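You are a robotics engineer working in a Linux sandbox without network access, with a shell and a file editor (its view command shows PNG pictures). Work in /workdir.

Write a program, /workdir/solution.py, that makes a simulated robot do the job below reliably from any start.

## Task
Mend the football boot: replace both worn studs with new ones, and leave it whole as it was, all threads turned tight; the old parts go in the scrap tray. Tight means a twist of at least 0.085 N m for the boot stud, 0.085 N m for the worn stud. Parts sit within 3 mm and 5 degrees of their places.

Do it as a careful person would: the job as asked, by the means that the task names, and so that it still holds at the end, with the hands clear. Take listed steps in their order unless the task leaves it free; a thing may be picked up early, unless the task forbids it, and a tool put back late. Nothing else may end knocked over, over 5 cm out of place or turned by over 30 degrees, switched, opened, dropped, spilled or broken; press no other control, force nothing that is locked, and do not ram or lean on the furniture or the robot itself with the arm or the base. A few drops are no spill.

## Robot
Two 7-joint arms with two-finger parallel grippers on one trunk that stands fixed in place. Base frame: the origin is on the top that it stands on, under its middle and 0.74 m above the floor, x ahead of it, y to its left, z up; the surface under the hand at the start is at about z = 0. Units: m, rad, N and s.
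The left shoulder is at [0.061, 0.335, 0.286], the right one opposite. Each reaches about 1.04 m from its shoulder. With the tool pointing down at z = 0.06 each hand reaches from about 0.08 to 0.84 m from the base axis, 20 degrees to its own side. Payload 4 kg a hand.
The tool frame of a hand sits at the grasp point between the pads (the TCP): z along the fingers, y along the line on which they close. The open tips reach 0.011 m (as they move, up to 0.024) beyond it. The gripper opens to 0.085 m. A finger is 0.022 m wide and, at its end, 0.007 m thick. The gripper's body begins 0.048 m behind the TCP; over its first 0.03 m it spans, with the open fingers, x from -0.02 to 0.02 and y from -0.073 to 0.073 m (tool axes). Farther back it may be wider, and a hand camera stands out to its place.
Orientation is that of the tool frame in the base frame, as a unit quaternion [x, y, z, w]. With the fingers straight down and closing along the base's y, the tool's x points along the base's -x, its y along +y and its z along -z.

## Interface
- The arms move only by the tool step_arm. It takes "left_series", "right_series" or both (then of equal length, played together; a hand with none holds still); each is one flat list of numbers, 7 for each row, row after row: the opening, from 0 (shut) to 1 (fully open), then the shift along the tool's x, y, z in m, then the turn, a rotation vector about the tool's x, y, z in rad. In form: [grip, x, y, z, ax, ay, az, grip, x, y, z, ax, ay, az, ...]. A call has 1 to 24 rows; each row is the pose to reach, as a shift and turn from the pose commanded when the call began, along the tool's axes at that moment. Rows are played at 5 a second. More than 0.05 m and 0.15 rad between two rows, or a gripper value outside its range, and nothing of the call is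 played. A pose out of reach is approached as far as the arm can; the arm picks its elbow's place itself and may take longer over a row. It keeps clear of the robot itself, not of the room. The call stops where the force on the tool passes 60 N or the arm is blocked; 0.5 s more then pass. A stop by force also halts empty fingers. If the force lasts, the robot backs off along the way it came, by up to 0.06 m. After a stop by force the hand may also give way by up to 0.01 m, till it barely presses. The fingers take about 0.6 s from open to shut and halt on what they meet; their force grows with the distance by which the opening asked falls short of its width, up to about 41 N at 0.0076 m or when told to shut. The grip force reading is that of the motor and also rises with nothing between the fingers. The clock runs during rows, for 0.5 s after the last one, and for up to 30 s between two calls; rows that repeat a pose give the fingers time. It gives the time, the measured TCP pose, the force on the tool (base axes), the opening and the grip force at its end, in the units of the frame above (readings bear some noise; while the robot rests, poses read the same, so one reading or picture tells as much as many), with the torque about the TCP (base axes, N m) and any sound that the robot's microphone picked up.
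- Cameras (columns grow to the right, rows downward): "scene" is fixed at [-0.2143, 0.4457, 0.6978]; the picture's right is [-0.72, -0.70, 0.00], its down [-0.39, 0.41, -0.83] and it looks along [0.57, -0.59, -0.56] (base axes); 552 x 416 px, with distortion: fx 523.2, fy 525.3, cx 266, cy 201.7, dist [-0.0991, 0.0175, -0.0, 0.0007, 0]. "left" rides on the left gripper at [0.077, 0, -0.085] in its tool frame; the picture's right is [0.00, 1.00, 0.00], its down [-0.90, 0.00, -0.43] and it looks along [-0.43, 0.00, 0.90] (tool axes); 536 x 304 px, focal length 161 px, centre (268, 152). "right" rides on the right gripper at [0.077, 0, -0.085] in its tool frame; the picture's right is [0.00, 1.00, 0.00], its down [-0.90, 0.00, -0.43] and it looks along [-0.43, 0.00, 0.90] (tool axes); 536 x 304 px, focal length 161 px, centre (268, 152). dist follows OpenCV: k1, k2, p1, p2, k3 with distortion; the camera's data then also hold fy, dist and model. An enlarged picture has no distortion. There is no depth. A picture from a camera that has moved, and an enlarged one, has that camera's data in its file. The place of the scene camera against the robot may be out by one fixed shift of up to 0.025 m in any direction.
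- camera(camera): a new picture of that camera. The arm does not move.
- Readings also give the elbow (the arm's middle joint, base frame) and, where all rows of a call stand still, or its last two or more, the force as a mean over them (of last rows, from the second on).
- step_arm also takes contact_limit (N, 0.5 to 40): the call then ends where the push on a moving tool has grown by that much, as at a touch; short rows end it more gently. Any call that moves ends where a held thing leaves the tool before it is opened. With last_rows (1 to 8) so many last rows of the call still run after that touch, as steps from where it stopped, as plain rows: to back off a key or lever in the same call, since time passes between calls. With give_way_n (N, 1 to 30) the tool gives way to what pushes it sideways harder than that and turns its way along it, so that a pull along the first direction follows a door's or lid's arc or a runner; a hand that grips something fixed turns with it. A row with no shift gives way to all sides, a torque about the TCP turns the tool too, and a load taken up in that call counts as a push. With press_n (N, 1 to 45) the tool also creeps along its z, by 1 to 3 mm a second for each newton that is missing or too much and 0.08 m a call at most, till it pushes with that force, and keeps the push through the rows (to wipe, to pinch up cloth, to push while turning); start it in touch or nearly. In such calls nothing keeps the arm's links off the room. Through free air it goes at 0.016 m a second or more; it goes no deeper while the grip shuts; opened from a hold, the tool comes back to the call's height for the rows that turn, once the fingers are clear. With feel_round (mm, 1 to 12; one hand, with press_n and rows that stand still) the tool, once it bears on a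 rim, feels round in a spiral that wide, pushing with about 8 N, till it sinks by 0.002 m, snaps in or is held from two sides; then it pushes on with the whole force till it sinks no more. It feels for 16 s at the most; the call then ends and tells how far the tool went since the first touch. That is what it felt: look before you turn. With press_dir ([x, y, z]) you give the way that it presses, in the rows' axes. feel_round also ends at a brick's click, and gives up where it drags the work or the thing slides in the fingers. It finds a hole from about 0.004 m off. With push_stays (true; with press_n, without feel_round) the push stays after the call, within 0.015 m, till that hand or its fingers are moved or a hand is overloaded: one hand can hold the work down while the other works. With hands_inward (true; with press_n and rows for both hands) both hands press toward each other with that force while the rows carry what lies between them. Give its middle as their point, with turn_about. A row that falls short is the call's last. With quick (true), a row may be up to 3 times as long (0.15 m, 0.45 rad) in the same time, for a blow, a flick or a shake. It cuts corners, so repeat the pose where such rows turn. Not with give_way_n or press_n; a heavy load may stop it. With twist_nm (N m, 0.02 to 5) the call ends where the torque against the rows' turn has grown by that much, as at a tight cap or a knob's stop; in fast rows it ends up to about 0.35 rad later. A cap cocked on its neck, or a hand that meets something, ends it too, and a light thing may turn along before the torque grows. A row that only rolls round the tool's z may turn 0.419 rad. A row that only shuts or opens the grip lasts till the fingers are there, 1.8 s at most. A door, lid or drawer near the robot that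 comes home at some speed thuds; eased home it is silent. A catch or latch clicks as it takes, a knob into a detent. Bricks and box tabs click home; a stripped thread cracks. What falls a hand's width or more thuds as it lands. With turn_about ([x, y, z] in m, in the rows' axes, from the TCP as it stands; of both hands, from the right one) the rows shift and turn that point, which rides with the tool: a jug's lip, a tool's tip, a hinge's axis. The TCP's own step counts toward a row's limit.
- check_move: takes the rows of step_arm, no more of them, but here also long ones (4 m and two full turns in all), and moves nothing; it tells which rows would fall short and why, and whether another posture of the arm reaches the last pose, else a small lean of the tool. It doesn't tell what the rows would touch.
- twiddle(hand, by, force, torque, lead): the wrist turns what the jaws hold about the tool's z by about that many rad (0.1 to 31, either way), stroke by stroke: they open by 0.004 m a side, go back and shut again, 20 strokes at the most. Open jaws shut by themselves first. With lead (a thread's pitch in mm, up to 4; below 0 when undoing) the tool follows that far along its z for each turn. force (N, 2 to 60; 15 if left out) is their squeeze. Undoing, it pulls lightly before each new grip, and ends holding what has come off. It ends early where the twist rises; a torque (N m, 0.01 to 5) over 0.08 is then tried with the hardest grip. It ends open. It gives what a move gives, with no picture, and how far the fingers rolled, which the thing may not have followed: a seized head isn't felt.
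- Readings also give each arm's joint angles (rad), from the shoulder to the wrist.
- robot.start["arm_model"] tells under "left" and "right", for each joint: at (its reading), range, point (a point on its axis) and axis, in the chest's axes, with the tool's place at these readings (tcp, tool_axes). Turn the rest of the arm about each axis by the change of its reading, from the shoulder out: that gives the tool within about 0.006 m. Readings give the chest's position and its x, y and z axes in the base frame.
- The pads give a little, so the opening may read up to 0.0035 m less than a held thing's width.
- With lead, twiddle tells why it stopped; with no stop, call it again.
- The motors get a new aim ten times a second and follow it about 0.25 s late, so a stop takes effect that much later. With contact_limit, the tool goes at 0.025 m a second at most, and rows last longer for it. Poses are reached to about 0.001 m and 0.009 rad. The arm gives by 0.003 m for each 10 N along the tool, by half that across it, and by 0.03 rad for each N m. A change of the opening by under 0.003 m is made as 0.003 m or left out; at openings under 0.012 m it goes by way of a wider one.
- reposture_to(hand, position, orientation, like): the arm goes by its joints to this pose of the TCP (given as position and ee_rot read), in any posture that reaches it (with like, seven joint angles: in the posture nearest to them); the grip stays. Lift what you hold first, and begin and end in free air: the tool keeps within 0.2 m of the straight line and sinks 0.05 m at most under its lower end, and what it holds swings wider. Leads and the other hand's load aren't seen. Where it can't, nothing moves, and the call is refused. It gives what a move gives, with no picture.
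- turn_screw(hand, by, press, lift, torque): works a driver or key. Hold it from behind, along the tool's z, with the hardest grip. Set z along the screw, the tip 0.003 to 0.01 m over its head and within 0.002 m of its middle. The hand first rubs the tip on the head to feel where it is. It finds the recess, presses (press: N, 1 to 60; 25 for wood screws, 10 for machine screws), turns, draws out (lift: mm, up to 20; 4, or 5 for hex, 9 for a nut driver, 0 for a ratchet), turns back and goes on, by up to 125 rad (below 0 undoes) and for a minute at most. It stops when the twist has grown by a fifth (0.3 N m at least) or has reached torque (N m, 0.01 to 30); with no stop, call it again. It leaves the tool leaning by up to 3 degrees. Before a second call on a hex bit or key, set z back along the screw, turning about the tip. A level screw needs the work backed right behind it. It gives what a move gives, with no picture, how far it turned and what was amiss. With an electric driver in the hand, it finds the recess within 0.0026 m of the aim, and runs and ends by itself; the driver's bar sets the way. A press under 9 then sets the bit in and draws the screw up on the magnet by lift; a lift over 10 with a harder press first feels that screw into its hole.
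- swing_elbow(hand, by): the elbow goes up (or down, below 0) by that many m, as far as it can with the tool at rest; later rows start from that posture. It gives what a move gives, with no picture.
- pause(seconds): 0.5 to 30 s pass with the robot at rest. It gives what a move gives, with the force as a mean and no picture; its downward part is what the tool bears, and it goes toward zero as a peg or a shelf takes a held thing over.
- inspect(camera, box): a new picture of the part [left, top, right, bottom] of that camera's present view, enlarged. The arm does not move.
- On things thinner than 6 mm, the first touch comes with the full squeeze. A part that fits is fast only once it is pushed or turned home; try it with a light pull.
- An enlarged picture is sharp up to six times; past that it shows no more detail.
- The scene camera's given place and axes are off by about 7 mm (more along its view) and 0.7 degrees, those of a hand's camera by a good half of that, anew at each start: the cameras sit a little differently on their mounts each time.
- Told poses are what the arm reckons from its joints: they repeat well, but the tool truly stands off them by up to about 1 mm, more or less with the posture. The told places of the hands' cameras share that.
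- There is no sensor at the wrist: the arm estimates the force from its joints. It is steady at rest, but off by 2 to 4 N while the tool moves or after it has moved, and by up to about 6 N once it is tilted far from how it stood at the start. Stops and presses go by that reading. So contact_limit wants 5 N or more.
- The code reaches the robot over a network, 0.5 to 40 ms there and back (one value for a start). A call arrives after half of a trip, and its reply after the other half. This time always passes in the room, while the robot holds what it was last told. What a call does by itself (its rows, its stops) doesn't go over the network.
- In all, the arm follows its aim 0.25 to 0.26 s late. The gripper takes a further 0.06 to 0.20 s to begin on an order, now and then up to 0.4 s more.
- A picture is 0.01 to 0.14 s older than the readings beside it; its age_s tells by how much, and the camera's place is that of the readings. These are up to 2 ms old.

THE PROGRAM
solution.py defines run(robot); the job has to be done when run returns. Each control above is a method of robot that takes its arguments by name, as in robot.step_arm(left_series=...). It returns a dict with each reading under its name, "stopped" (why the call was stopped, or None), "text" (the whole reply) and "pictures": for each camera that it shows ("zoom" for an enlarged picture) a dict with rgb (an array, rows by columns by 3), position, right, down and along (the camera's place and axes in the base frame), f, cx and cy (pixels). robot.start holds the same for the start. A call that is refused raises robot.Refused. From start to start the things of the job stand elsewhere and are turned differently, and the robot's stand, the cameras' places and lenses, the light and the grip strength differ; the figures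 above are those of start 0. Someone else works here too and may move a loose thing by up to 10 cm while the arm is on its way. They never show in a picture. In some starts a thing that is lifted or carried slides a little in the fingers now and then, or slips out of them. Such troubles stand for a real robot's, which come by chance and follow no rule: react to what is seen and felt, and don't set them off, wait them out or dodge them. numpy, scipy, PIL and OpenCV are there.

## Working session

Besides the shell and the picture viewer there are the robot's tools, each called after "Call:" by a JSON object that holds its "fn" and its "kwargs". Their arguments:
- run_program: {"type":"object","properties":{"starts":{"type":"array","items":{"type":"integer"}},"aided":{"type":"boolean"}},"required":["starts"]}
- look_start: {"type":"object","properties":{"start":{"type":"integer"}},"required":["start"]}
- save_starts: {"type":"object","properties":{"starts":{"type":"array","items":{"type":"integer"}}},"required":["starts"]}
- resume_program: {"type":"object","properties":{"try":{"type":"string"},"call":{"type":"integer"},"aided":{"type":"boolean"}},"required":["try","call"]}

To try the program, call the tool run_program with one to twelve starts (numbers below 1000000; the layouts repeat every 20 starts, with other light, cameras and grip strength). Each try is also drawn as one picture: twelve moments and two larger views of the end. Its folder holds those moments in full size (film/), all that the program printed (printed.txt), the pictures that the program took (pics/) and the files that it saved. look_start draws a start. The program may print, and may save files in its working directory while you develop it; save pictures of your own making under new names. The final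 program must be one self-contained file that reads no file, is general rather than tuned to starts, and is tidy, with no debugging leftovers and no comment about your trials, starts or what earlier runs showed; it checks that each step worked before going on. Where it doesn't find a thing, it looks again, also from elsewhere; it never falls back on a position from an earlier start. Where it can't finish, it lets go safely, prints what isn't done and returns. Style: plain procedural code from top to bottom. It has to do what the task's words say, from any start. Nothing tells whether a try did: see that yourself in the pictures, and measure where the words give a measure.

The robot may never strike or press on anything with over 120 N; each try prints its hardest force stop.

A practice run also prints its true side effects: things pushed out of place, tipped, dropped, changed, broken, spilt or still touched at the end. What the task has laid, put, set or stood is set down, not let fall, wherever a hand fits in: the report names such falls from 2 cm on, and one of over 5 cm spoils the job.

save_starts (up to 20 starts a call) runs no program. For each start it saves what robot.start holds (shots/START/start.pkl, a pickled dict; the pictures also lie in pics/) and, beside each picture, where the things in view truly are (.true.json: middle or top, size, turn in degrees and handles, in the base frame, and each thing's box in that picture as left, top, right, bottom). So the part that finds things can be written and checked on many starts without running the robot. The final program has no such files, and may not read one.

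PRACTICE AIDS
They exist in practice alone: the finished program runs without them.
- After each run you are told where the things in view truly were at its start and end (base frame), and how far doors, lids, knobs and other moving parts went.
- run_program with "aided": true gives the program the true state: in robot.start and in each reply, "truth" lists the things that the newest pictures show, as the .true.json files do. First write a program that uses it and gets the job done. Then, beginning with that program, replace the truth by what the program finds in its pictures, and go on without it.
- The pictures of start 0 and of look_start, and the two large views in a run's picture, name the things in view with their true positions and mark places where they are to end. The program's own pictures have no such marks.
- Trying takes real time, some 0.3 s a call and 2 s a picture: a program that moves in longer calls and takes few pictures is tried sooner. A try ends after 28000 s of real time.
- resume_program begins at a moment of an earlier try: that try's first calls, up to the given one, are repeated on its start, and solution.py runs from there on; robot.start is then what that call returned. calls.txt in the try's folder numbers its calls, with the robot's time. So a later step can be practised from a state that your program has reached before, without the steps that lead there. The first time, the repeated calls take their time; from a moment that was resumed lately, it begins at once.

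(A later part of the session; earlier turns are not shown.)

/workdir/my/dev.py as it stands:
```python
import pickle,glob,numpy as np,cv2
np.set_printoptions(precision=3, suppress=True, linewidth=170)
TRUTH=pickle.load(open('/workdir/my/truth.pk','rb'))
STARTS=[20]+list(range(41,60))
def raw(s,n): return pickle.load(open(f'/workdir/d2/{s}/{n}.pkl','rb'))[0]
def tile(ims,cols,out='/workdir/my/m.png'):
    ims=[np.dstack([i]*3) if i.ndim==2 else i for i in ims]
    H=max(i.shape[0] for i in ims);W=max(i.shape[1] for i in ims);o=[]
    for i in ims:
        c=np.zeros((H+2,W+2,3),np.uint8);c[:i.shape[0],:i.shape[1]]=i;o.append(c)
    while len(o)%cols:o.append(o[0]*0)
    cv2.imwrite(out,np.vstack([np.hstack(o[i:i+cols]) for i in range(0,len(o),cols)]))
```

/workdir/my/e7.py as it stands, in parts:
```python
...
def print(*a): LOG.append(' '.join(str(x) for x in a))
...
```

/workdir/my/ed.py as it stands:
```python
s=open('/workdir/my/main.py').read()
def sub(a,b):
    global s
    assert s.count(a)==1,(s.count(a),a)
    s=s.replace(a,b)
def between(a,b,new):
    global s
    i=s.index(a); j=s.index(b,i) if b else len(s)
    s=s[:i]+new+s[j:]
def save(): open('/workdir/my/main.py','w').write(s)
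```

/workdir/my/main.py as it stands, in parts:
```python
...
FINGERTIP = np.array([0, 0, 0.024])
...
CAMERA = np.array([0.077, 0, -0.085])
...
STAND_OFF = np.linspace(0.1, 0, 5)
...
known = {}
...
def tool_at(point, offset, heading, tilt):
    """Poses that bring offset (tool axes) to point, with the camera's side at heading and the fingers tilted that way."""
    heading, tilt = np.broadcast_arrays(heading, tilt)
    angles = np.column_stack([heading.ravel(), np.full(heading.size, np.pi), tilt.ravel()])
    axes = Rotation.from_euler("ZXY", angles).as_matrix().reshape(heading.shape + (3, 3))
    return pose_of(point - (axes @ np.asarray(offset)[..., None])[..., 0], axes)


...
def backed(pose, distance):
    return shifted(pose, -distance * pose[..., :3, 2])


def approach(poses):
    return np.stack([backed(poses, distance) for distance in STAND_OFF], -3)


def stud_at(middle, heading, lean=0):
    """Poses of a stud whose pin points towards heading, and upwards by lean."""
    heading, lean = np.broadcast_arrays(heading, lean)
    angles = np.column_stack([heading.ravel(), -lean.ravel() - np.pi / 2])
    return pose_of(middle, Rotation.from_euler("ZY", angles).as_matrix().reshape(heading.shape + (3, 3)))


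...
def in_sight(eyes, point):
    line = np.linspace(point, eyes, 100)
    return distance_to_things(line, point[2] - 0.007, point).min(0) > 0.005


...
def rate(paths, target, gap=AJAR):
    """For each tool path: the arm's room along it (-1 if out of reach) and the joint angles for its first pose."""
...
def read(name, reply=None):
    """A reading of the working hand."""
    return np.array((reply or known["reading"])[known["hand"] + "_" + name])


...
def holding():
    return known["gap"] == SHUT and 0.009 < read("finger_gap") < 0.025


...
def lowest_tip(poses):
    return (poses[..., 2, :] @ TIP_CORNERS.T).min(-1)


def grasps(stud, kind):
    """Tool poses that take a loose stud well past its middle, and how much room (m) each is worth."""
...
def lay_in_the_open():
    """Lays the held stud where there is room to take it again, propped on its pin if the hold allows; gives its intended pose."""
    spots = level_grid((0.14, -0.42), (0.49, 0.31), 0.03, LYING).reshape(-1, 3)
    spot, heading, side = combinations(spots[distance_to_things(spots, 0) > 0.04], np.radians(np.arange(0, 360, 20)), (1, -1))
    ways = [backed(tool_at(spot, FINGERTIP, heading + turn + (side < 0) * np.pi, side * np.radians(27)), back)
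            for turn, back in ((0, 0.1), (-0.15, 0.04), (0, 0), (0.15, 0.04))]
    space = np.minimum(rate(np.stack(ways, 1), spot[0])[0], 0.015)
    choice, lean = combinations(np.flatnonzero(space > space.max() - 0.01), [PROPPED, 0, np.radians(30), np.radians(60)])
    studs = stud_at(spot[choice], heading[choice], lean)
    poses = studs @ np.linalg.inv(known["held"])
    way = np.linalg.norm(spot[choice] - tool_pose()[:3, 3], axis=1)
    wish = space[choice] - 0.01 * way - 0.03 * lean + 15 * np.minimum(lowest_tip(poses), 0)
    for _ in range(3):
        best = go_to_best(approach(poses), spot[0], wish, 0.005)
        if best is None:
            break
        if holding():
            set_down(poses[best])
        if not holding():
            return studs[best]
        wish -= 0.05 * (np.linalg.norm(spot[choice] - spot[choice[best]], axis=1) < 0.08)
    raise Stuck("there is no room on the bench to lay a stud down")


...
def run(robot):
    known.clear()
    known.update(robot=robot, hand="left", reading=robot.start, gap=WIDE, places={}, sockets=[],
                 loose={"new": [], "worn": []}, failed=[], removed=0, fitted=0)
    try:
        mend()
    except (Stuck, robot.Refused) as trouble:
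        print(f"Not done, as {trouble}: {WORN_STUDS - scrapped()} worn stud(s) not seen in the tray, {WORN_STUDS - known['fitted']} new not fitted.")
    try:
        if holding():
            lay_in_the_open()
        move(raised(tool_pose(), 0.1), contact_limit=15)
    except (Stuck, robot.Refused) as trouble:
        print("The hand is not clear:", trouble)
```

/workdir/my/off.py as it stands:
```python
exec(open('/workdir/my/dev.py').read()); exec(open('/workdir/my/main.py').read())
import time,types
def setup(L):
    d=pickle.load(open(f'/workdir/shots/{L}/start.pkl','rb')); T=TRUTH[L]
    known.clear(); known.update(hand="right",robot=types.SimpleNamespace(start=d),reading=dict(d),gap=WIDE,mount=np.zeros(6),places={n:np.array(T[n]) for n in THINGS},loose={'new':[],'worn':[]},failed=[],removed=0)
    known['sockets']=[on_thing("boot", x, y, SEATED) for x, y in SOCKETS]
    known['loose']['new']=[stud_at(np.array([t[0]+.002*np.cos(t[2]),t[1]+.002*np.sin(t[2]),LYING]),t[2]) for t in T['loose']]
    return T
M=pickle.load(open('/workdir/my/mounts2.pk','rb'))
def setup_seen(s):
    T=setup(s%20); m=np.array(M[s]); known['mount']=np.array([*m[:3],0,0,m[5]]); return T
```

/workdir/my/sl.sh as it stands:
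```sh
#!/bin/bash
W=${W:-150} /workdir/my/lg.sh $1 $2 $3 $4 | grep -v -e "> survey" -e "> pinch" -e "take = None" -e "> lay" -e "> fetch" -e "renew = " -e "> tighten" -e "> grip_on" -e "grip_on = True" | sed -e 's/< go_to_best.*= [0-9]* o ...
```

```bash
cd /workdir; cat my/lg.sh; for r in runs/031_*; do echo $r R$(grep -c REFUSED $r/log.txt) OFF$(grep -c OFF $r/log.txt) drag$(grep -c "> drag" $r/log.txt) take$(grep -c "> take" $r/log.txt) lay$(grep -c "> lay" $r/log.txt) st$(grep -c "> start_thread" $r/log.txt) surv$(grep -c "> survey" $r/log.txt) "$(cat $r/printed.txt)"; done; my/sl.sh 031_start69 75 662 | cut -c1-130 | head -170
```

```text
#!/bin/bash
# lg.sh run from to [all]
if [ -z "$4" ]; then F="grep -v -e step_a -e repost -e 'go_to_best None' -e twiddl"; else F="grep -v 'go_to_best None'"; fi
awk -v a=$2 -v b=$3 '$1>=a && $1<=b' /workdir/runs/$1/log.txt | eval $F | grep -v "fit_stud.*)  like" | sed -e 's/the force on the tool changed.*/TOUCH/' -e 's/(right hand)//' -e 's/= \. boot.*loose/loose/' -e 's/  */ /g' | cut -c1-${W:-190}
runs/031_start65 R0 OFF0 drag0 take6 lay4 st2 surv3 
runs/031_start66 R0 OFF1 drag0 take9 lay7 st2 surv3 
runs/031_start69 R0 OFF1 drag0 take30 lay26 st2 surv5 
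runs/031_start70 R0 OFF0 drag0 take5 lay3 st2 surv3 
runs/031_start74 R0 OFF1 drag0 take12 lay7 st2 surv4 
runs/031_start75 R0 OFF0 drag0 take7 lay4 st2 surv3 
runs/031_start77 R0 OFF1 drag0 take10 lay6 st2 surv5 
runs/031_start78 R0 OFF0 drag0 take7 lay4 st2 surv3 
runs/031_start91 R0 OFF0 drag0 take18 lay12 st2 surv3 
runs/031_start93 R0 OFF0 drag0 take6 lay4 st2 surv3 
 86 506 < survey loose P(226.5 124.9 8.0 h170 l-0) P(384.2 -150.8 8.0 h122 l-0) P(259.9 270.2 12.0 h92 l-90) P(259.6 319.5 12.0 h-
 86 506 > take P(384.2 -150.8 8.0 h122 l-0) new
 89 526 G room 15 tool P(388.4 -157.5 27.4 h-58 l65) q [ 0. 0.6 -0. 1.9 -0.5 1. 2.4]
 90 526 F(P(382.8 -150.9 8.0 h122 l-0),0.686) TRUE boot [0.385, -0.154, 0.008] y31.0 t90
 93 531 F(P(383.0 -151.4 8.0 h120 l-0),0.654) TRUE boot [0.385, -0.154, 0.008] y31.0 t90
 96 538 < pinch = None held P(-1.3 -0.0 20.6 h-180 l25)
100 552 G room 28 tool P(375.0 -261.5 26.1 h-60 l65) q [0.8 0.4 0. 2.2 0.7 0.7 0.8]
105 565 < lay_in_the_open = P(380.0 -270.0 8.0 h120 l-50) 
106 565 F(P(380.2 -269.8 8.0 h120 l-54),0.735) TRUE boot [0.381, -0.271, 0.01] y30.0 t35
106 565 > take P(380.2 -269.8 8.0 h120 l-54) new
109 575 G room 32 tool P(385.0 -278.1 27.0 h120 l55) q [-0.3 0.7 0. 1.8 -0.4 1.2 -0.4]
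110 575 F(P(379.1 -268.2 8.0 h118 l-54),0.672) TRUE boot [0.381, -0.271, 0.01] y30.0 t35
113 580 F(P(379.6 -267.6 8.0 h118 l-54),0.652) TRUE boot [0.381, -0.271, 0.01] y30.0 t35
116 587 < pinch = None held P(3.0 0.0 20.6 h2 l89)
118 592 < fetch = True 
118 592 > start_thread [0.2829 0.1546 0.1280]
121 599 G room 15 tool P(280.0 156.2 152.6 h152 l89) q [ 1.1 0.6 -0. 1.4 0. 1.1 -0.8]
128 612 < start_thread = True 
129 613 G room 15 tool P(282.9 154.6 153.5 h165 l90) q [ 1.1 0.6 -0. 1.3 0. 1.2 -1.4]
130 613 F(P(282.7 154.8 132.0 h36 l-90),0.626) TRUE boot [0.283, 0.154, 0.134] y65.0 t0
136 766 < tighten = True 
137 767 > renew [0.3343 0.0229 0.1280]
141 782 F(P(225.9 124.2 8.0 h170 l-0),0.564) TRUE boot [0.232, 0.124, 0.008] y81.0 t90
152 798 < survey loose P(225.9 124.2 8.0 h170 l-0) P(259.9 270.2 12.0 h92 l-90) P(259.6 319.5 12.0 h-28 l-90)
152 798 > take P(225.9 124.2 8.0 h170 l-0) new
156 815 G room 11 tool P(215.8 126.0 27.0 h-10 l75) q [ 1.4 0.6 -0. 1.7 0.4 0.9 1.3]
157 815 F(P(229.1 125.0 8.0 h174 l-0),0.714) TRUE boot [0.232, 0.124, 0.008] y81.0 t90
160 820 F(P(229.4 124.9 8.0 h172 l-0),0.695) TRUE boot [0.232, 0.124, 0.008] y81.0 t90
163 826 < pinch = None held P(-5.5 -0.0 21.2 h180 l-15)
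166 837 G room 17 tool P(134.6 99.4 27.1 h-60 l75) q [ 1.5 0.7 -0. 1.5 0.2 1.2 0.5]
171 851 < lay_in_the_open = P(140.0 90.0 8.0 h120 l-0) 
172 851 F(P(139.9 89.9 8.0 h120 l-0),0.765) TRUE boot [0.141, 0.088, 0.008] y30.0 t90
172 851 > take P(139.9 89.9 8.0 h120 l-0) new
173 855 G room 17 tool P(142.4 85.6 27.0 h-60 l90) q [ 1.3 0.5 -0. 1.8 0. 0.8 0.7]
174 855 F(P(139.5 90.8 8.0 h120 l-0),0.744) TRUE boot [0.141, 0.088, 0.008] y30.0 t90
177 860 F(P(139.7 90.4 8.0 h118 l-0),0.711) TRUE boot [0.141, 0.088, 0.008] y30.0 t90
180 866 < pinch = None held P(4.8 0.0 19.0 h-180 l1)
183 874 G room 16 tool P(142.4 85.7 27.0 h-60 l89) q [ 1.3 0.5 -0. 1.9 0. 0.8 0.7]
188 888 < lay_in_the_open = P(140.0 90.0 8.0 h120 l-0) 
189 888 F(P(139.6 90.2 8.0 h120 l-0),0.726) TRUE boot [0.142, 0.087, 0.008] y30.0 t90
189 888 > take P(139.6 90.2 8.0 h120 l-0) new
190 891 G room 17 tool P(142.1 85.9 27.0 h-60 l90) q [ 1.3 0.5 -0. 1.8 0. 0.8 0.7]
191 891 F(P(139.8 90.1 8.0 h120 l-0),0.746) TRUE boot [0.142, 0.087, 0.008] y30.0 t90
194 896 F(P(139.7 90.0 8.0 h118 l-0),0.722) TRUE boot [0.142, 0.087, 0.008] y30.0 t90
197 902 < pinch = None held P(4.9 0.0 18.6 h-180 l0)
200 910 G room 17 tool P(142.4 85.7 26.6 h-60 l90) q [ 1.3 0.5 -0. 1.9 0. 0.8 0.7]
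205 924 < lay_in_the_open = P(140.0 90.0 8.0 h120 l-0) 
206 924 F(P(139.5 89.6 8.0 h120 l-0),0.723) TRUE boot [0.141, 0.086, 0.008] y30.0 t90
206 924 > take P(139.5 89.6 8.0 h120 l-0) new
207 927 G room 16 tool P(142.0 85.3 27.0 h-60 l90) q [ 1.3 0.5 -0. 1.9 0. 0.8 0.7]
208 927 F(P(139.4 89.5 8.0 h120 l-0),0.738) TRUE boot [0.141, 0.086, 0.008] y30.0 t90
211 932 F(P(139.3 89.1 8.0 h118 l-0),0.747) TRUE boot [0.141, 0.086, 0.008] y30.0 t90
214 938 < pinch = None held P(4.4 0.0 18.6 h-180 l-0)
217 947 G room 18 tool P(142.3 86.3 26.6 h-60 l90) q [ 1.3 0.5 -0.1 1.8 0. 0.8 0.7]
222 960 < lay_in_the_open = P(140.0 90.0 8.0 h120 l-0) 
223 960 F(P(140.9 90.2 8.0 h120 l-0),0.712) TRUE boot [0.143, 0.087, 0.008] y30.0 t90
223 960 > take P(140.9 90.2 8.0 h120 l-0) new
224 964 G room 18 tool P(143.4 85.9 27.0 h-60 l90) q [ 1.3 0.5 -0. 1.8 0. 0.8 0.7]
225 964 F(P(140.5 90.1 8.0 h120 l-0),0.734) TRUE boot [0.143, 0.087, 0.008] y30.0 t90
228 968 F(P(140.7 90.0 8.0 h118 l-0),0.729) TRUE boot [0.143, 0.087, 0.008] y30.0 t90
231 975 < pinch = None held P(4.8 -0.0 18.1 h-180 l-0)
234 984 G room 18 tool P(142.3 86.0 26.1 h-60 l90) q [ 1.3 0.5 -0. 1.8 0. 0.8 0.7]
239 997 < lay_in_the_open = P(140.0 90.0 8.0 h120 l-0) 
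240 997 F(P(139.2 90.6 8.0 h122 l-0),0.726) TRUE boot [0.141, 0.088, 0.008] y30.0 t90
240 997 > take P(139.2 90.6 8.0 h122 l-0) new
241 1001 G room 16 tool P(141.8 86.4 27.0 h-58 l90) q [ 1.3 0.5 -0. 1.8 0. 0.8 0.7]
242 1001 F(P(139.4 90.5 8.0 h120 l-0),0.734) TRUE boot [0.141, 0.088, 0.008] y30.0 t90
245 1006 F(P(139.3 90.7 8.0 h120 l-0),0.769) TRUE boot [0.141, 0.088, 0.008] y30.0 t90
248 1012 < pinch = None held P(4.6 -0.0 19.3 h-180 l0)
251 1021 G room 17 tool P(142.3 85.9 27.3 h-60 l90) q [ 1.3 0.5 -0. 1.9 0. 0.8 0.7]
256 1035 < lay_in_the_open = P(140.0 90.0 8.0 h120 l-0) 
257 1035 F(P(138.9 90.2 8.0 h118 l-0),0.726) TRUE boot [0.141, 0.087, 0.008] y29.0 t90
257 1035 > take P(138.9 90.2 8.0 h118 l-0) new
258 1038 G room 18 tool P(141.2 85.8 27.0 h-62 l90) q [ 1.3 0.5 -0.1 1.8 0. 0.8 0.7]
259 1038 F(P(138.8 90.1 8.0 h118 l-0),0.735) TRUE boot [0.141, 0.087, 0.008] y29.0 t90
262 1043 F(P(139.0 90.0 8.0 h116 l-0),0.725) TRUE boot [0.141, 0.087, 0.008] y29.0 t90
265 1050 < pinch = None held P(4.6 0.0 18.6 h180 l-0)
268 1058 G room 17 tool P(142.3 86.0 26.6 h-60 l90) q [ 1.3 0.5 -0. 1.9 0. 0.8 0.7]
273 1072 < lay_in_the_open = P(140.0 90.0 8.0 h120 l-0) 
274 1072 F(P(139.9 90.9 8.0 h122 l-0),0.748) TRUE boot [0.142, 0.088, 0.008] y31.0 t90
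274 1072 > take P(139.9 90.9 8.0 h122 l-0) new
275 1076 G room 17 tool P(142.5 86.7 27.0 h-58 l90) q [ 1.3 0.5 -0. 1.8 0. 0.8 0.7]
276 1076 F(P(140.1 90.5 8.0 h122 l-0),0.728) TRUE boot [0.142, 0.088, 0.008] y31.0 t90
279 1081 F(P(140.0 90.4 8.0 h120 l-0),0.726) TRUE boot [0.142, 0.088, 0.008] y31.0 t90
282 1087 < pinch = None held P(4.3 0.0 18.9 h180 l-0)
285 1096 G room 17 tool P(142.2 86.2 26.9 h-60 l90) q [ 1.3 0.5 -0. 1.8 0. 0.8 0.7]
290 1110 < lay_in_the_open = P(140.0 90.0 8.0 h120 l-0) 
291 1110 F(P(139.2 89.5 8.0 h120 l-0),0.744) TRUE boot [0.141, 0.087, 0.008] y30.0 t90
291 1110 > take P(139.2 89.5 8.0 h120 l-0) new
292 1113 G room 16 tool P(141.7 85.2 27.0 h-60 l90) q [ 1.3 0.5 -0. 1.9 0. 0.8 0.7]
293 1113 F(P(139.4 89.4 8.0 h120 l-0),0.725) TRUE boot [0.141, 0.087, 0.008] y30.0 t90
296 1118 F(P(139.6 89.3 8.0 h120 l-0),0.704) TRUE boot [0.141, 0.087, 0.008] y30.0 t90
299 1125 < pinch = None held P(5.5 0.0 18.1 h180 l0)
302 1133 G room 17 tool P(142.9 85.2 26.1 h-60 l90) q [ 1.3 0.5 -0.1 1.9 0. 0.8 0.7]
307 1147 < lay_in_the_open = P(140.0 90.0 8.0 h120 l-0) 
308 1147 F(P(140.6 87.9 8.0 h120 l12),0.751) TRUE boot [0.142, 0.085, 0.008] y30.0 t102
308 1147 > take P(140.6 87.9 8.0 h120 l12) new
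309 1150 G room 19 tool P(140.1 88.8 27.0 h-60 l90) q [ 1.3 0.5 -0.1 1.8 0. 0.8 0.7]
310 1150 F(P(140.5 87.4 8.0 h120 l12),0.714) TRUE boot [0.142, 0.085, 0.008] y30.0 t102
313 1155 F(P(141.0 87.3 8.0 h120 l12),0.685) TRUE boot [0.142, 0.085, 0.008] y30.0 t102
316 1162 < pinch = None held P(-1.2 -0.0 18.6 h180 l-12)
319 1171 G room 34 tool P(137.4 94.3 25.9 h-60 l78) q [1.5 0.6 0. 1.6 0.1 1.1 0.5]
324 1185 < lay_in_the_open = P(140.0 90.0 8.0 h120 l-0) 
325 1185 F(P(139.2 90.5 8.0 h120 l-0),0.787) TRUE boot [0.141, 0.088, 0.008] y30.0 t90
325 1185 > take P(139.2 90.5 8.0 h120 l-0) new
326 1189 G room 17 tool P(141.7 86.2 27.0 h-60 l90) q [ 1.3 0.5 -0.1 1.9 0. 0.8 0.7]
327 1189 F(P(139.1 91.0 8.0 h120 l-0),0.742) TRUE boot [0.141, 0.088, 0.008] y30.0 t90
330 1194 F(P(139.3 90.9 8.0 h120 l-0),0.750) TRUE boot [0.141, 0.088, 0.008] y30.0 t90
333 1200 < pinch = None held P(5.0 -0.0 18.7 h180 l-0)
336 1209 G room 17 tool P(142.5 85.7 26.7 h-60 l90) q [ 1.4 0.5 -0. 1.9 0. 0.8 0.7]
341 1223 < lay_in_the_open = P(140.0 90.0 8.0 h120 l-0) 
342 1223 F(P(139.2 90.6 8.0 h120 l-0),0.726) TRUE boot [0.142, 0.088, 0.008] y30.0 t90
342 1223 > take P(139.2 90.6 8.0 h120 l-0) new
343 1227 G room 17 tool P(141.7 86.3 27.0 h-60 l90) q [ 1.3 0.5 -0. 1.8 0. 0.8 0.7]
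344 1227 F(P(139.4 90.5 8.0 h120 l-0),0.736) TRUE boot [0.142, 0.088, 0.008] y30.0 t90
347 1232 F(P(139.6 90.4 8.0 h120 l-0),0.729) TRUE boot [0.142, 0.088, 0.008] y30.0 t90
350 1238 < pinch = None held P(5.5 -0.0 18.6 h180 l-0)
353 1247 G room 17 tool P(142.7 85.4 26.6 h-60 l90) q [ 1.3 0.5 -0. 1.8 0. 0.8 0.7]
358 1261 < lay_in_the_open = P(140.0 90.0 8.0 h120 l-0) 
359 1261 F(P(139.5 89.6 8.0 h120 l-0),0.740) TRUE boot [0.141, 0.087, 0.008] y30.0 t90
367 1272 F(P(139.2 87.9 8.0 h120 l-0),0.612) TRUE boot [0.141, 0.087, 0.008] y30.0 t90
374 1285 < survey loose P(139.2 87.9 8.0 h120 l-0) P(259.9 270.2 12.0 h92 l-90) P(259.6 319.5 12.0 h-28 l-90)
374 1285 > take P(139.2 87.9 8.0 h120 l-0) new
378 1299 G room 15 tool P(141.7 83.6 27.0 h-60 l90) q [ 1.4 0.5 -0. 1.9 0. 0.8 0.7]
379 1299 F(P(139.7 89.8 8.0 h120 l-0),0.740) TRUE boot [0.141, 0.087, 0.008] y30.0 t90
382 1304 F(P(139.6 89.7 8.0 h120 l-0),0.732) TRUE boot [0.141, 0.087, 0.008] y30.0 t90
385 1310 < pinch = None held P(4.9 0.0 19.1 h-180 l-0)
388 1319 G room 17 tool P(142.5 85.8 27.1 h-60 l90) q [ 1.3 0.5 -0. 1.9 0. 0.8 0.7]
393 1333 < lay_in_the_open = P(140.0 90.0 8.0 h120 l-0) 
394 1333 F(P(139.2 89.9 8.0 h120 l-0),0.718) TRUE boot [0.141, 0.087, 0.008] y30.0 t90
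394 1333 > take P(139.2 89.9 8.0 h120 l-0) new
395 1336 G room 17 tool P(141.7 85.6 27.0 h-60 l90) q [ 1.3 0.5 -0. 1.8 0. 0.8 0.7]
396 1336 F(P(139.1 90.1 8.0 h120 l-0),0.730) TRUE boot [0.141, 0.087, 0.008] y30.0 t90
399 1341 F(P(139.6 89.7 8.0 h120 l-0),0.730) TRUE boot [0.141, 0.087, 0.008] y30.0 t90
402 1347 < pinch = None held P(5.1 0.0 18.6 h180 l-0)
405 1356 G room 17 tool P(142.4 85.6 26.6 h-60 l90) q [ 1.4 0.5 -0. 1.9 0. 0.8 0.7]
410 1370 < lay_in_the_open = P(140.0 90.0 8.0 h120 l-0) 
411 1370 F(P(139.5 89.9 8.0 h120 l-0),0.726) TRUE boot [0.141, 0.087, 0.008] y30.0 t90
411 1370 > take P(139.5 89.9 8.0 h120 l-0) new
412 1373 G room 17 tool P(142.0 85.6 27.0 h-60 l90) q [ 1.3 0.5 -0.1 1.8 0. 0.8 0.7]
413 1373 F(P(139.1 90.1 8.0 h120 l-0),0.704) TRUE boot [0.141, 0.087, 0.008] y30.0 t90
416 1378 F(P(139.3 89.7 8.0 h118 l-0),0.744) TRUE boot [0.141, 0.087, 0.008] y30.0 t90
419 1384 < pinch = None held P(4.3 -0.0 19.3 h-180 l-0)
422 1394 G room 18 tool P(142.2 86.4 27.3 h-60 l90) q [ 1.3 0.5 -0.1 1.8 0. 0.8 0.7]
427 1407 < lay_in_the_open = P(140.0 90.0 8.0 h120 l-0) 
428 1407 F(P(139.2 91.2 8.0 h120 l-0),0.733) TRUE boot [0.141, 0.088, 0.008] y30.0 t90
428 1407 > take P(139.2 91.2 8.0 h120 l-0) new
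429 1411 G room 18 tool P(141.7 86.9 27.0 h-60 l90) q [ 1.3 0.5 -0. 1.8 0. 0.8 0.7]
430 1411 F(P(139.1 91.1 8.0 h120 l-0),0.725) TRUE boot [0.141, 0.088, 0.008] y30.0 t90
433 1416 F(P(139.6 91.0 8.0 h120 l-0),0.734) TRUE boot [0.141, 0.088, 0.008] y30.0 t90
436 1422 < pinch = None held P(5.0 0.0 18.8 h-180 l-0)
439 1431 G room 17 tool P(142.5 85.8 26.8 h-60 l90) q [ 1.3 0.5 -0.1 1.8 0. 0.8 0.7]
444 1445 < lay_in_the_open = P(140.0 90.0 8.0 h120 l-0) 
445 1445 F(P(139.9 90.2 8.0 h120 l-0),0.746) TRUE boot [0.142, 0.087, 0.008] y30.0 t90
445 1445 > take P(139.9 90.2 8.0 h120 l-0) new
446 1448 G room 17 tool P(142.4 85.9 27.0 h-60 l90) q [ 1.3 0.5 -0.1 1.8 0. 0.8 0.7]
447 1448 F(P(139.8 90.1 8.0 h120 l-0),0.748) TRUE boot [0.142, 0.087, 0.008] y30.0 t90
450 1453 F(P(140.0 90.3 8.0 h120 l-0),0.718) TRUE boot [0.142, 0.087, 0.008] y30.0 t90
453 1459 < pinch = None held P(4.9 0.0 18.2 h180 l0)
456 1468 G room 17 tool P(142.5 85.7 26.2 h-60 l90) q [ 1.3 0.5 -0.1 1.9 0. 0.8 0.7]
461 1481 < lay_in_the_open = P(140.0 90.0 8.0 h120 l-0) 
462 1481 F(P(139.2 89.6 8.0 h120 l-0),0.733) TRUE boot [0.141, 0.087, 0.008] y30.0 t90
462 1481 > take P(139.2 89.6 8.0 h120 l-0) new
463 1485 G room 16 tool P(141.7 85.3 27.0 h-60 l90) q [ 1.3 0.5 -0. 1.9 0. 0.8 0.7]
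464 1485 F(P(139.4 89.8 8.0 h120 l-0),0.729) TRUE boot [0.141, 0.087, 0.008] y30.0 t90
467 1490 F(P(139.6 89.7 8.0 h118 l-0),0.742) TRUE boot [0.141, 0.087, 0.008] y30.0 t90
470 1496 < pinch = None held P(5.5 -0.0 18.8 h-180 l-0)
473 1504 G room 17 tool P(142.7 85.3 26.8 h-60 l90) q [ 1.3 0.5 -0. 1.9 0. 0.8 0.7]
478 1518 < lay_in_the_open = P(140.0 90.0 8.0 h120 l-0) 
479 1518 F(P(139.9 89.5 8.0 h120 l-0),0.743) TRUE boot [0.142, 0.086, 0.008] y30.0 t90
```

```bash
cd /workdir; cat > my/t31.py <<'E'
exec(open('my/off.py').read())
def load(run,k):
    start=pickle.load(open(f'runs/{run}/start.pkl','rb')); known.clear(); known.update(pickle.load(open(f'runs/{run}/{k}.pkl','rb')))
    known['robot']=types.SimpleNamespace(start=start)
if __name__=='__main__':
    load('031_start69','k172_take')
    stud=stud_at(np.array([.14,.09,.008]),np.radians(120))
    poses,wish=grasps(stud,'new')
    space,J=rate(approach(poses),stud[:3,3])
    seen = in_sight((backed(poses, STAND_OFF[0]) @ [*CAMERA, 1])[:, :3], stud[:3, 3])
    merit=np.minimum(space, 0.015) + 3 * np.minimum(space - 0.004, 0)+wish+.006*seen
    held=np.linalg.inv(poses)@stud
    def show(i): print('merit %.1f space %.1f wish %.1f seen %d'%(merit[i]*1e3,space[i]*1e3,wish[i]*1e3,seen[i]),'z',poses[i,:3,2],'x',poses[i,:3,0],'held',held[i,:3,3]*1e3,held[i,:3,2],J[i])
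    for i in np.argsort(-merit)[:4]: show(i)
    print()
    for i in np.argsort(-wish)[:8]: show(i)
    spot=np.array([[.14,.09,.008]]*2); heading=np.radians([120,120]); side=np.array([1,-1])
    ways = [backed(tool_at(spot, FINGERTIP, heading + turn + (side < 0) * np.pi, side * np.radians(27)), back)
            for turn, back in ((0, 0.1), (-0.15, 0.04), (0, 0), (0.15, 0.04))]
    print(rate(np.stack(ways, 1), spot[0]), ways[2][:,:3,2], ways[2][:,:3,0])
E
python my/t31.py;  my/sl.sh 031_start69 540 662 | cut -c1-130 | grep -v "F(P" | head -70
```

```text
merit 27.0 space 17.0 wish 6.0 seen 1 z [ 0.  0. -1.] x [-0.5    0.866  0.   ] held [ 5. -0. 19.] [-1.  0. -0.] [1.372 0.494 0.    1.852 0.    0.796 0.722]
merit 27.0 space 17.0 wish 6.0 seen 1 z [-0. -0. -1.] x [ 0.5   -0.866  0.   ] held [-5.  0. 19.] [ 1. -0. -0.] [ 1.372  0.493  0.     1.853  0.     0.796 -2.419]
merit 26.6 space 15.9 wish 5.6 seen 1 z [ 0.  0. -1.] x [-0.5    0.866  0.   ] held [ 7. -0. 19.] [-1.  0. -0.] [1.369 0.491 0.    1.857 0.    0.793 0.726]
merit 26.6 space 15.9 wish 5.6 seen 1 z [-0. -0. -1.] x [ 0.5   -0.866  0.   ] held [-7.  0. 19.] [ 1. -0. -0.] [ 1.369  0.491  0.     1.858  0.     0.793 -2.416]

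merit -3991.9 space -1000.0 wish 14.1 seen 1 z [-0.383  0.663 -0.643] x [-0.321  0.557  0.766] held [-7.  0. 19.] [-0.643  0.    -0.766] [ 0.521  0.716  0.     2.417 -1.561  0.873  2.904]
merit -53.3 space -15.3 wish 14.1 seen 1 z [-0.383  0.663 -0.643] x [ 0.321 -0.557 -0.766] held [ 7. -0. 19.] [ 0.643 -0.    -0.766] [ 0.52   0.717  0.     2.417 -1.561  0.873 -0.01 ]
merit -66.2 space -18.5 wish 14.0 seen 1 z [-0.354  0.612 -0.707] x [ 0.354 -0.612 -0.707] held [ 7.  0. 19.] [ 0.707 -0.    -0.707] [ 0.612  0.621  0.     2.408 -1.546  0.782 -0.16 ]
merit -3992.0 space -1000.0 wish 14.0 seen 1 z [-0.354  0.612 -0.707] x [-0.354  0.612  0.707] held [-7.  0. 19.] [-0.707  0.    -0.707] [ 0.613  0.62   0.     2.408 -1.546  0.782  2.904]
merit -69.2 space -19.1 wish 13.3 seen 1 z [-0.354  0.612 -0.707] x [ 0.354 -0.612 -0.707] held [ 5.     0.    20.101] [ 0.707 -0.    -0.707] [ 0.604  0.623  0.     2.409 -1.541  0.783 -0.155]
merit -3992.7 space -1000.0 wish 13.3 seen 1 z [-0.354  0.612 -0.707] x [-0.354  0.612  0.707] held [-5.     0.    20.101] [-0.707  0.    -0.707] [ 0.605  0.622  0.     2.409 -1.541  0.783  2.904]
merit -3992.8 space -1000.0 wish 13.2 seen 1 z [-0.383  0.663 -0.643] x [-0.321  0.557  0.766] held [-5.    0.   20.26] [-0.643  0.    -0.766] [ 0.513  0.719  0.     2.417 -1.555  0.873  2.904]
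merit -52.4 space -14.9 wish 13.2 seen 1 z [-0.383  0.663 -0.643] x [ 0.321 -0.557 -0.766] held [ 5.   -0.   20.26] [ 0.643 -0.    -0.766] [ 0.512  0.72   0.     2.417 -1.555  0.873 -0.006]
(array([ 0.017, -0.006]), array([[ 0.947,  0.398,  0.   ,  2.27 , -1.044,  0.499,  2.088],
       [ 0.947,  0.398,  0.   ,  2.27 , -1.044,  0.499, -1.052]])) [[-0.227  0.393 -0.891]
 [-0.227  0.393 -0.891]] [[-0.446  0.772  0.454]
 [ 0.446 -0.772 -0.454]]
541 1653 G room 17 tool P(142.4 85.8 26.5 h-60 l90) q [ 1.3 0.5 -0. 1.9 0. 0.8 0.7]
546 1666 < lay_in_the_open = P(140.0 90.0 8.0 h120 l-0) 
547 1666 > take P(140.2 90.2 8.0 h120 l-0) new
548 1670 G room 17 tool P(142.7 85.9 27.0 h-60 l90) q [ 1.3 0.5 -0. 1.8 0. 0.8 0.7]
555 1681 < pinch = None held P(4.8 -0.0 18.8 h180 l-0)
558 1689 G room 17 tool P(142.4 85.8 26.8 h-60 l90) q [ 1.3 0.5 -0. 1.9 0. 0.8 0.7]
563 1703 < lay_in_the_open = P(140.0 90.0 8.0 h120 l-0) 
564 1703 > take P(138.9 89.9 8.0 h120 l-0) new
565 1706 G room 16 tool P(141.4 85.6 27.0 h-60 l90) q [ 1.3 0.5 -0. 1.8 0. 0.8 0.7]
572 1718 < pinch = None held P(5.0 0.0 18.3 h180 l0)
575 1726 G room 17 tool P(142.6 85.6 26.3 h-60 l90) q [ 1.3 0.5 -0. 1.9 0. 0.8 0.7]
580 1740 < lay_in_the_open = P(140.0 90.0 8.0 h120 l-0) 
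605 1770 < survey loose P(137.5 89.5 8.0 h120 l-0) P(259.9 270.2 12.0 h92 l-90) P(259.6 319.5 12.0 h-28 l-90)
605 1770 > take P(137.5 89.5 8.0 h120 l-0) new
608 1783 G room 16 tool P(140.0 85.2 27.0 h120 l90) q [ 1.4 0.5 0. 1.9 -0. 0.8 -2.4]
615 1794 < pinch = None held P(-4.8 0.0 18.3 h0 l0)
620 1808 G room 21 tool P(351.9 -259.3 23.5 h80 l40) q [ 0.8 0.9 0. 1.6 0.4 1.4 -2.8]
625 1821 < lay_in_the_open = P(350.0 -270.0 8.0 h80 l-50) 
626 1821 > take P(348.9 -270.1 8.0 h82 l-54) new
629 1833 G room 34 tool P(347.6 -279.6 27.0 h82 l55) q [-0.6 0.5 0. 2.3 -0.8 0.8 -0.4]
630 1833 < take = P(350.8 -268.9 8.0 h62 l-54) 
630 1833 > take P(350.8 -268.9 8.0 h62 l-54) new
631 1836 G room 34 tool P(347.4 -277.9 27.0 h72 l55) q [-0.7 0.5 0. 2.4 -0.9 0.8 -0.4]
632 1836 < take = P(352.0 -269.4 8.0 h50 l-54) 
632 1836 > take P(352.0 -269.4 8.0 h50 l-54) new
633 1840 G room 34 tool P(348.0 -278.2 27.0 h70 l55) q [-0.7 0.4 0. 2.4 -0.9 0.8 -0.4]
640 1852 < pinch = None held P(2.6 -0.0 21.6 h20 l89)
642 1857 < fetch = True 
642 1857 > start_thread [0.3343 0.0229 0.1280]
645 1863 G room 22 tool P(334.3 25.0 153.7 h90 l89) q [ 0.9 0.4 -0. 1.7 -0. 1. -1.6]
652 1876 < start_thread = True 
653 1878 G room 27 tool P(334.3 22.9 153.5 h90 l90) q [ 0.9 0.4 0. 1.7 -0. 1.1 -2.5]
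660 2034 < tighten = True 
```

```bash
cd /workdir; cat >> my/t31.py <<'E'
    print()
    ok=np.flatnonzero((abs(poses[:,:2,2]-[-.21,.366]).max(1)<.09)&(abs(held[:,1,2])<.1))
    for i in ok[np.argsort(-merit[ok])][:14]: show(i)
E
python my/t31.py | tail -14 | cut -c1-170
```

```text
merit 23.6 space 15.6 wish 2.6 seen 1 z [-0.25   0.433 -0.866] x [-0.433  0.75   0.5  ] held [-5.     0.    19.381] [-0.866  0.    -0.5  ] [ 0.907  0.426  0.     2.299 -1
merit 23.3 space 14.7 wish 2.6 seen 1 z [-0.25   0.433 -0.866] x [-0.433  0.75   0.5  ] held [-7.  0. 19.] [-0.866  0.    -0.5  ] [ 0.913  0.425  0.     2.296 -1.197  0.5
merit 22.9 space 16.8 wish 1.9 seen 1 z [-0.25   0.433 -0.866] x [-0.433  0.75   0.5  ] held [-3.     0.    20.536] [-0.866  0.    -0.5  ] [ 0.9    0.424  0.     2.301 -1
merit -4.5 space -0.3 wish 2.6 seen 1 z [-0.25   0.433 -0.866] x [ 0.433 -0.75  -0.5  ] held [ 7. -0. 19.] [ 0.866 -0.    -0.5  ] [ 0.912  0.425  0.     2.296 -1.198  0.5
merit -8.6 space -1.3 wish 2.6 seen 1 z [-0.25   0.433 -0.866] x [ 0.433 -0.75  -0.5  ] held [ 5.     0.    19.381] [ 0.866 -0.    -0.5  ] [ 0.906  0.426  0.     2.299 -1
merit -12.5 space -2.1 wish 1.9 seen 1 z [-0.25   0.433 -0.866] x [ 0.433 -0.75  -0.5  ] held [ 3.    -0.    20.536] [ 0.866 -0.    -0.5  ] [ 0.899  0.425  0.     2.301 -
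merit -3995.9 space -1000.0 wish 10.1 seen 1 z [-0.211  0.366 -0.906] x [-0.453  0.785  0.423] held [-1.     0.    20.939] [-0.906  0.    -0.423] [ 0.993  0.396  0.     2
merit -3995.9 space -1000.0 wish 10.1 seen 1 z [-0.211  0.366 -0.906] x [ 0.453 -0.785 -0.423] held [ 1.    -0.    20.939] [ 0.906 -0.    -0.423] [ 0.992  0.396  0.     2
merit -3997.1 space -1000.0 wish 8.9 seen 1 z [-0.171  0.296 -0.94 ] x [ 0.47  -0.814 -0.342] held [-1.     0.    20.918] [ 0.94  -0.    -0.342] [ 1.081  0.386  0.     2.
merit -3997.1 space -1000.0 wish 8.9 seen 1 z [-0.171  0.296 -0.94 ] x [-0.47   0.814  0.342] held [ 1.    -0.    20.918] [-0.94   0.    -0.342] [ 1.082  0.386  0.     2.
merit -4002.7 space -1000.0 wish 3.3 seen 1 z [-0.171  0.296 -0.94 ] x [-0.47   0.814  0.342] held [-5. -0. 19.] [-0.94   0.    -0.342] [ 1.098  0.391  0.     2.169 -0.67
merit -4002.7 space -1000.0 wish 3.3 seen 1 z [-0.171  0.296 -0.94 ] x [ 0.47  -0.814 -0.342] held [ 5.  0. 19.] [ 0.94  -0.    -0.342] [ 1.097  0.391  0.     2.169 -0.67
merit -4002.7 space -1000.0 wish 3.3 seen 1 z [-0.171  0.296 -0.94 ] x [ 0.47  -0.814 -0.342] held [ 3.     0.    19.463] [ 0.94  -0.    -0.342] [ 1.092  0.39   0.     2.
merit -4002.7 space -1000.0 wish 3.3 seen 1 z [-0.171  0.296 -0.94 ] x [-0.47   0.814  0.342] held [-3.    -0.    19.463] [-0.94   0.    -0.342] [ 1.092  0.39   0.     2.
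```

```bash
cd /workdir; my/sl.sh 031_start91 60 400 | cut -c1-120 | grep -v "F(P\|> take" | awk '{$2="";print}' | head -90
```

```text
66  < scrap = None
66  < discard = True
66  > renew [0.2826 0.1056 0.1280]
81  < survey loose P(244.9 -109.1 8.0 h-140 l-0) P(237.5 58.9 8.0 h80 l-54) P(265.9 223.6 12.0 h-58 l-90) P(265.0 27
85  G room -4 tool P(244.3 -106.8 27.4 h160 l65) q [ 1.5 0.4 -0. 2.3 0.7 0.7 -2.4]
89  < pinch = None
92  < take = P(243.3 -109.6 8.0 h-138 l-0)
93  G room -4 tool P(239.0 -103.4 27.0 h142 l55) q [ 1.6 0.6 0. 2.1 0.6 1. -2.7]
98  < pinch = None
101  < take = P(243.1 -110.0 8.0 h-140 l-0)
103  G room -0 tool P(236.3 -105.4 27.4 h-20 l65) q [ 1.5 0.4 -0.1 2.3 0.7 0.7 0.7]
110  < pinch = None held P(0.6 -0.0 20.3 h90 l-0)
113  G room 24 tool P(142.8 -142.4 26.6 h-110 l65) q [ 1.2 0.5 -0. 2. 0. 1. 0. ]
118  < lay_in_the_open = P(140.0 -150.0 8.0 h160 l-0)
120  G room 21 tool P(139.0 -147.8 26.5 h-134 l80) q [ 1.1 0.2 0. 2.3 -0.1 0.7 -0.2]
128  < pinch = None held P(1.0 -0.0 18.4 h90 l-0)
131  G room 40 tool P(140.8 -147.9 26.3 h-110 l80) q [ 1.1 0.2 -0.1 2.3 0. 0.7 0. ]
136  < lay_in_the_open = P(140.0 -150.0 8.0 h160 l-0)
139  G room 14 tool P(144.3 -153.5 26.5 h160 l50) q [ 0.2 0.6 0. 2.2 -0.4 1. -0.2]
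146  < pinch = None held P(4.9 0.0 18.9 h-0 l40)
150  G room 17 tool P(373.9 -204.7 25.8 h140 l80) q [ 0.6 0.3 0. 2.2 0.3 0.6 -1.5]
155  < lay_in_the_open = P(380.0 -210.0 8.0 h140 l-50)
157  G room 31 tool P(387.1 -214.7 26.9 h142 l80) q [ 0.6 0.3 0. 2.2 0.3 0.6 -1.4]
164  < pinch = None held P(-0.8 -0.0 18.5 h-0 l-22)
167  G room 26 tool P(435.3 -206.0 25.5 h140 l68) q [ 0.7 0.4 0. 2.2 0.7 0.6 -2. ]
172  < lay_in_the_open = P(440.0 -210.0 8.0 h140 l-0)
174  G room 16 tool P(445.6 -213.8 26.5 h140 l85) q [ 0.2 0.5 -0. 1.9 -0.1 0.8 -0.9]
181  < pinch = None held P(-4.5 -0.0 18.7 h-0 l5)
184  G room 20 tool P(438.3 -260.0 24.4 h100 l45) q [ 0.9 0.8 0. 1.7 0.6 1.2 -2.6]
189  < lay_in_the_open = P(440.0 -270.0 8.0 h100 l-50)
192  G room 34 tool P(441.6 -277.3 27.0 h100 l55) q [-0.4 0.7 0. 1.8 -0.6 1.1 -0.6]
199  < pinch = None held P(2.3 0.0 20.2 h0 l89)
201  < fetch = True
201  > start_thread [0.2826 0.1056 0.1280]
204  G room 15 tool P(280.3 106.5 152.2 h160 l89) q [ 1.1 0.5 -0. 1.5 0. 1.1 -0.6]
211  < start_thread = True
212  G room 17 tool P(282.6 105.6 153.5 h165 l90) q [ 1.1 0.5 -0. 1.5 0. 1.1 -1.4]
219  < tighten = True
220  > renew [0.3349 -0.0261 0.1280]
235  < survey loose P(237.5 58.6 8.0 h82 l-54) P(265.9 223.6 12.0 h-58 l-90) P(265.0 270.9 12.0 h114 l-90)
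239  G room 3 tool P(227.0 57.8 27.0 h-8 l75) q [ 1.4 0.5 -0.1 1.9 0.4 0.8 1.3]
240  < take = P(236.7 58.1 8.0 h48 l-54)
242  G room -4 tool P(233.2 55.3 29.7 h28 l60) q [1.6 0.4 0. 2.3 1.3 0.5 0.9]
243  < take = P(239.2 63.0 8.0 h108 l12)
245  G room 2 tool P(228.9 61.2 27.0 h-2 l75) q [ 1.4 0.5 -0. 1.9 0.4 0.7 1.4]
252  < pinch = None held P(-5.7 0.0 20.5 h-90 l-0)
255  G room 37 tool P(136.1 199.3 25.9 h70 l73) q [ 1.4 0.5 -0.1 1.9 0.3 0.5 2.7]
260  < lay_in_the_open = P(140.0 210.0 8.0 h160 l-0)
264  G room 12 tool P(147.9 212.3 24.9 h2 l40) q [ 0.9 1.2 0. 0.8 -0.7 1.7 2.3]
271  < pinch = None held P(-4.5 -0.0 20.2 h-179 l38)
274  G room 17 tool P(161.9 206.8 26.8 h21 l78) q [ 1.5 0.7 -0. 1.6 0.3 0.8 1.8]
279  < lay_in_the_open = P(170.0 210.0 8.0 h-160 l-50)
281  G room 21 tool P(179.9 210.7 27.0 h8 l90) q [ 1.3 0.7 -0.1 1.4 0. 1. 1.9]
288  < pinch = None held P(1.3 0.0 18.4 h-180 l-12)
291  G room 18 tool P(167.7 209.2 26.3 h20 l78) q [ 1.5 0.7 -0. 1.5 0.3 0.9 1.8]
296  < lay_in_the_open = P(170.0 210.0 8.0 h-160 l-0)
300  G room 15 tool P(178.0 213.4 26.5 h18 l50) q [ 1. 1.4 0. 0.3 -0.5 2. 2.3]
307  < pinch = None held P(-4.6 0.0 19.1 h180 l28)
310  G room 23 tool P(174.6 241.7 27.0 h20 l62) q [ 1.1 1.2 0. 0.5 -0.4 1.8 2.3]
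315  < lay_in_the_open = P(170.0 240.0 8.0 h-160 l-0)
317  G room 17 tool P(184.3 247.2 27.4 h22 l65) q [ 1.2 1.2 -0. 0.5 -0.3 1.8 2.4]
324  < pinch = None held P(-0.9 0.0 20.2 h180 l13)
327  G room 27 tool P(172.6 212.5 27.9 h40 l77) q [ 1.3 0.9 -0. 1. -0.1 1.4 2.6]
332  < lay_in_the_open = P(170.0 210.0 8.0 h-140 l-0)
334  G room 27 tool P(176.1 216.0 26.5 h38 l85) q [ 1.3 0.8 -0. 1.2 -0. 1.2 2.5]
341  < pinch = None held P(5.9 -0.0 18.2 h-180 l-7)
344  G room 26 tool P(172.7 212.3 26.8 h40 l83) q [ 1.4 0.7 -0. 1.5 0.1 0.8 2.3]
349  < lay_in_the_open = P(170.0 210.0 8.0 h-140 l-0)
352  G room 20 tool P(175.5 216.1 27.4 h38 l65) q [ 1.2 1.2 -0.1 0.5 -0.2 1.8 2.6]
359  < pinch = None held P(-0.8 -0.0 20.9 h-180 l25)
362  G room 16 tool P(372.7 246.1 26.7 h-40 l65) q [1.3 1.2 0. 0.4 0.4 1.7 1.1]
367  < lay_in_the_open = P(380.0 240.0 8.0 h140 l-50)
369  G room 23 tool P(386.1 236.9 27.7 h-42 l60) q [ 0.7 1. -0. 1. -0.5 1.2 1.9]
376  < pinch = None held P(-2.3 -0.0 20.3 h178 l84)
378  < fetch = True
378  > start_thread [0.3349 -0.0261 0.1280]
380  G room 24 tool P(335.8 -21.8 151.9 h-102 l84) q [0.9 0.4 0. 1.8 0.1 1. 1.3]
387  < start_thread = True
388  G room 25 tool P(334.9 -26.1 153.5 h-105 l90) q [ 0.8 0.4 -0. 1.8 0. 1. 0.5]
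395  < tighten = True
```

```bash
cd /workdir; python - <<'E'
exec(open('my/ed.py').read())
sub('''    ways = [backed(tool_at(spot, FINGERTIP, heading + turn + (side < 0) * np.pi, side * np.radians(27)), back)
            for turn, back in ((0, 0.1), (-0.15, 0.04), (0, 0), (0.15, 0.04))]
''','''    ways = [backed(tool_at(spot, FINGERTIP, heading + turn + (side < 0) * np.pi, side * tilt), back)
            for turn, tilt, back in ((0, 0.44, 0.1), (-0.15, 0.35, 0.04), (0, 0.44, 0), (0.15, 0.5, 0.04))]
''')
sub('''    wish = space[choice] - 0.01 * way - 0.03 * lean + 15 * np.minimum(lowest_tip(poses), 0)
''','''    used = sum(np.linalg.norm(spot[choice] - earlier, axis=1) < 0.08 for earlier in known["laid"])
    wish = space[choice] - 0.01 * way - 0.002 * used - 0.03 * lean + 15 * np.minimum(lowest_tip(poses), 0)
''')
sub('''        if not holding():
            return studs[best]
''','''        if not holding():
            known["laid"].append(studs[best, :3, 3])
            return studs[best]
''')
sub('''failed=[], removed=0''','''failed=[], laid=[], removed=0''')
save()
E
sed -i 's/failed=\[\],removed=0/failed=[],laid=[],removed=0/' my/off.py
cat runs/0[123]*/log.txt | grep -- "- \(step_a\|repost\|twiddl\)" | sed -e 's/.*\] *//' -e 's/[-0-9.]\+/N/g' | sort | uniq -c | sort -rn | head -30 | cut -c1-200
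```

```text
   8591 
    328 stopped in row N (right hand): the force on the tool changed by as much as was asked; the commanded pose now 
    141 N  
    140 stopped in row N (right hand): the force on the tool changed by as much as was asked; the commanded pose now l
     73 N  the twist at the wrist rose to the torque asked for
     44 N  it has come off its thread and is still held
     28 N 
     12 N it has come off its thread and is still held
      6 N  the jaws are shut, and hold nothing
      5 N the twist at the wrist rose to the torque asked for
      3 stopped in row N (left hand): the force on the tool changed by as much as was asked; the commanded pose now l
      3 N  the grip shut on nothing
      2 stopped in row N (right hand): the force on the tool passed its limit at N N (the readings are from after the
      1 stopped in row N (right hand): the arm was blocked; the commanded pose is now the measured one
      1 stopped (right hand): the held thing left the tool; the commanded pose is now the measured one
      1 stopped (right hand): the force on the tool passed its limit at N N (the readings are from after the stop); t
      1 stopped (right hand): the arm was blocked; the commanded pose is now the measured one
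```

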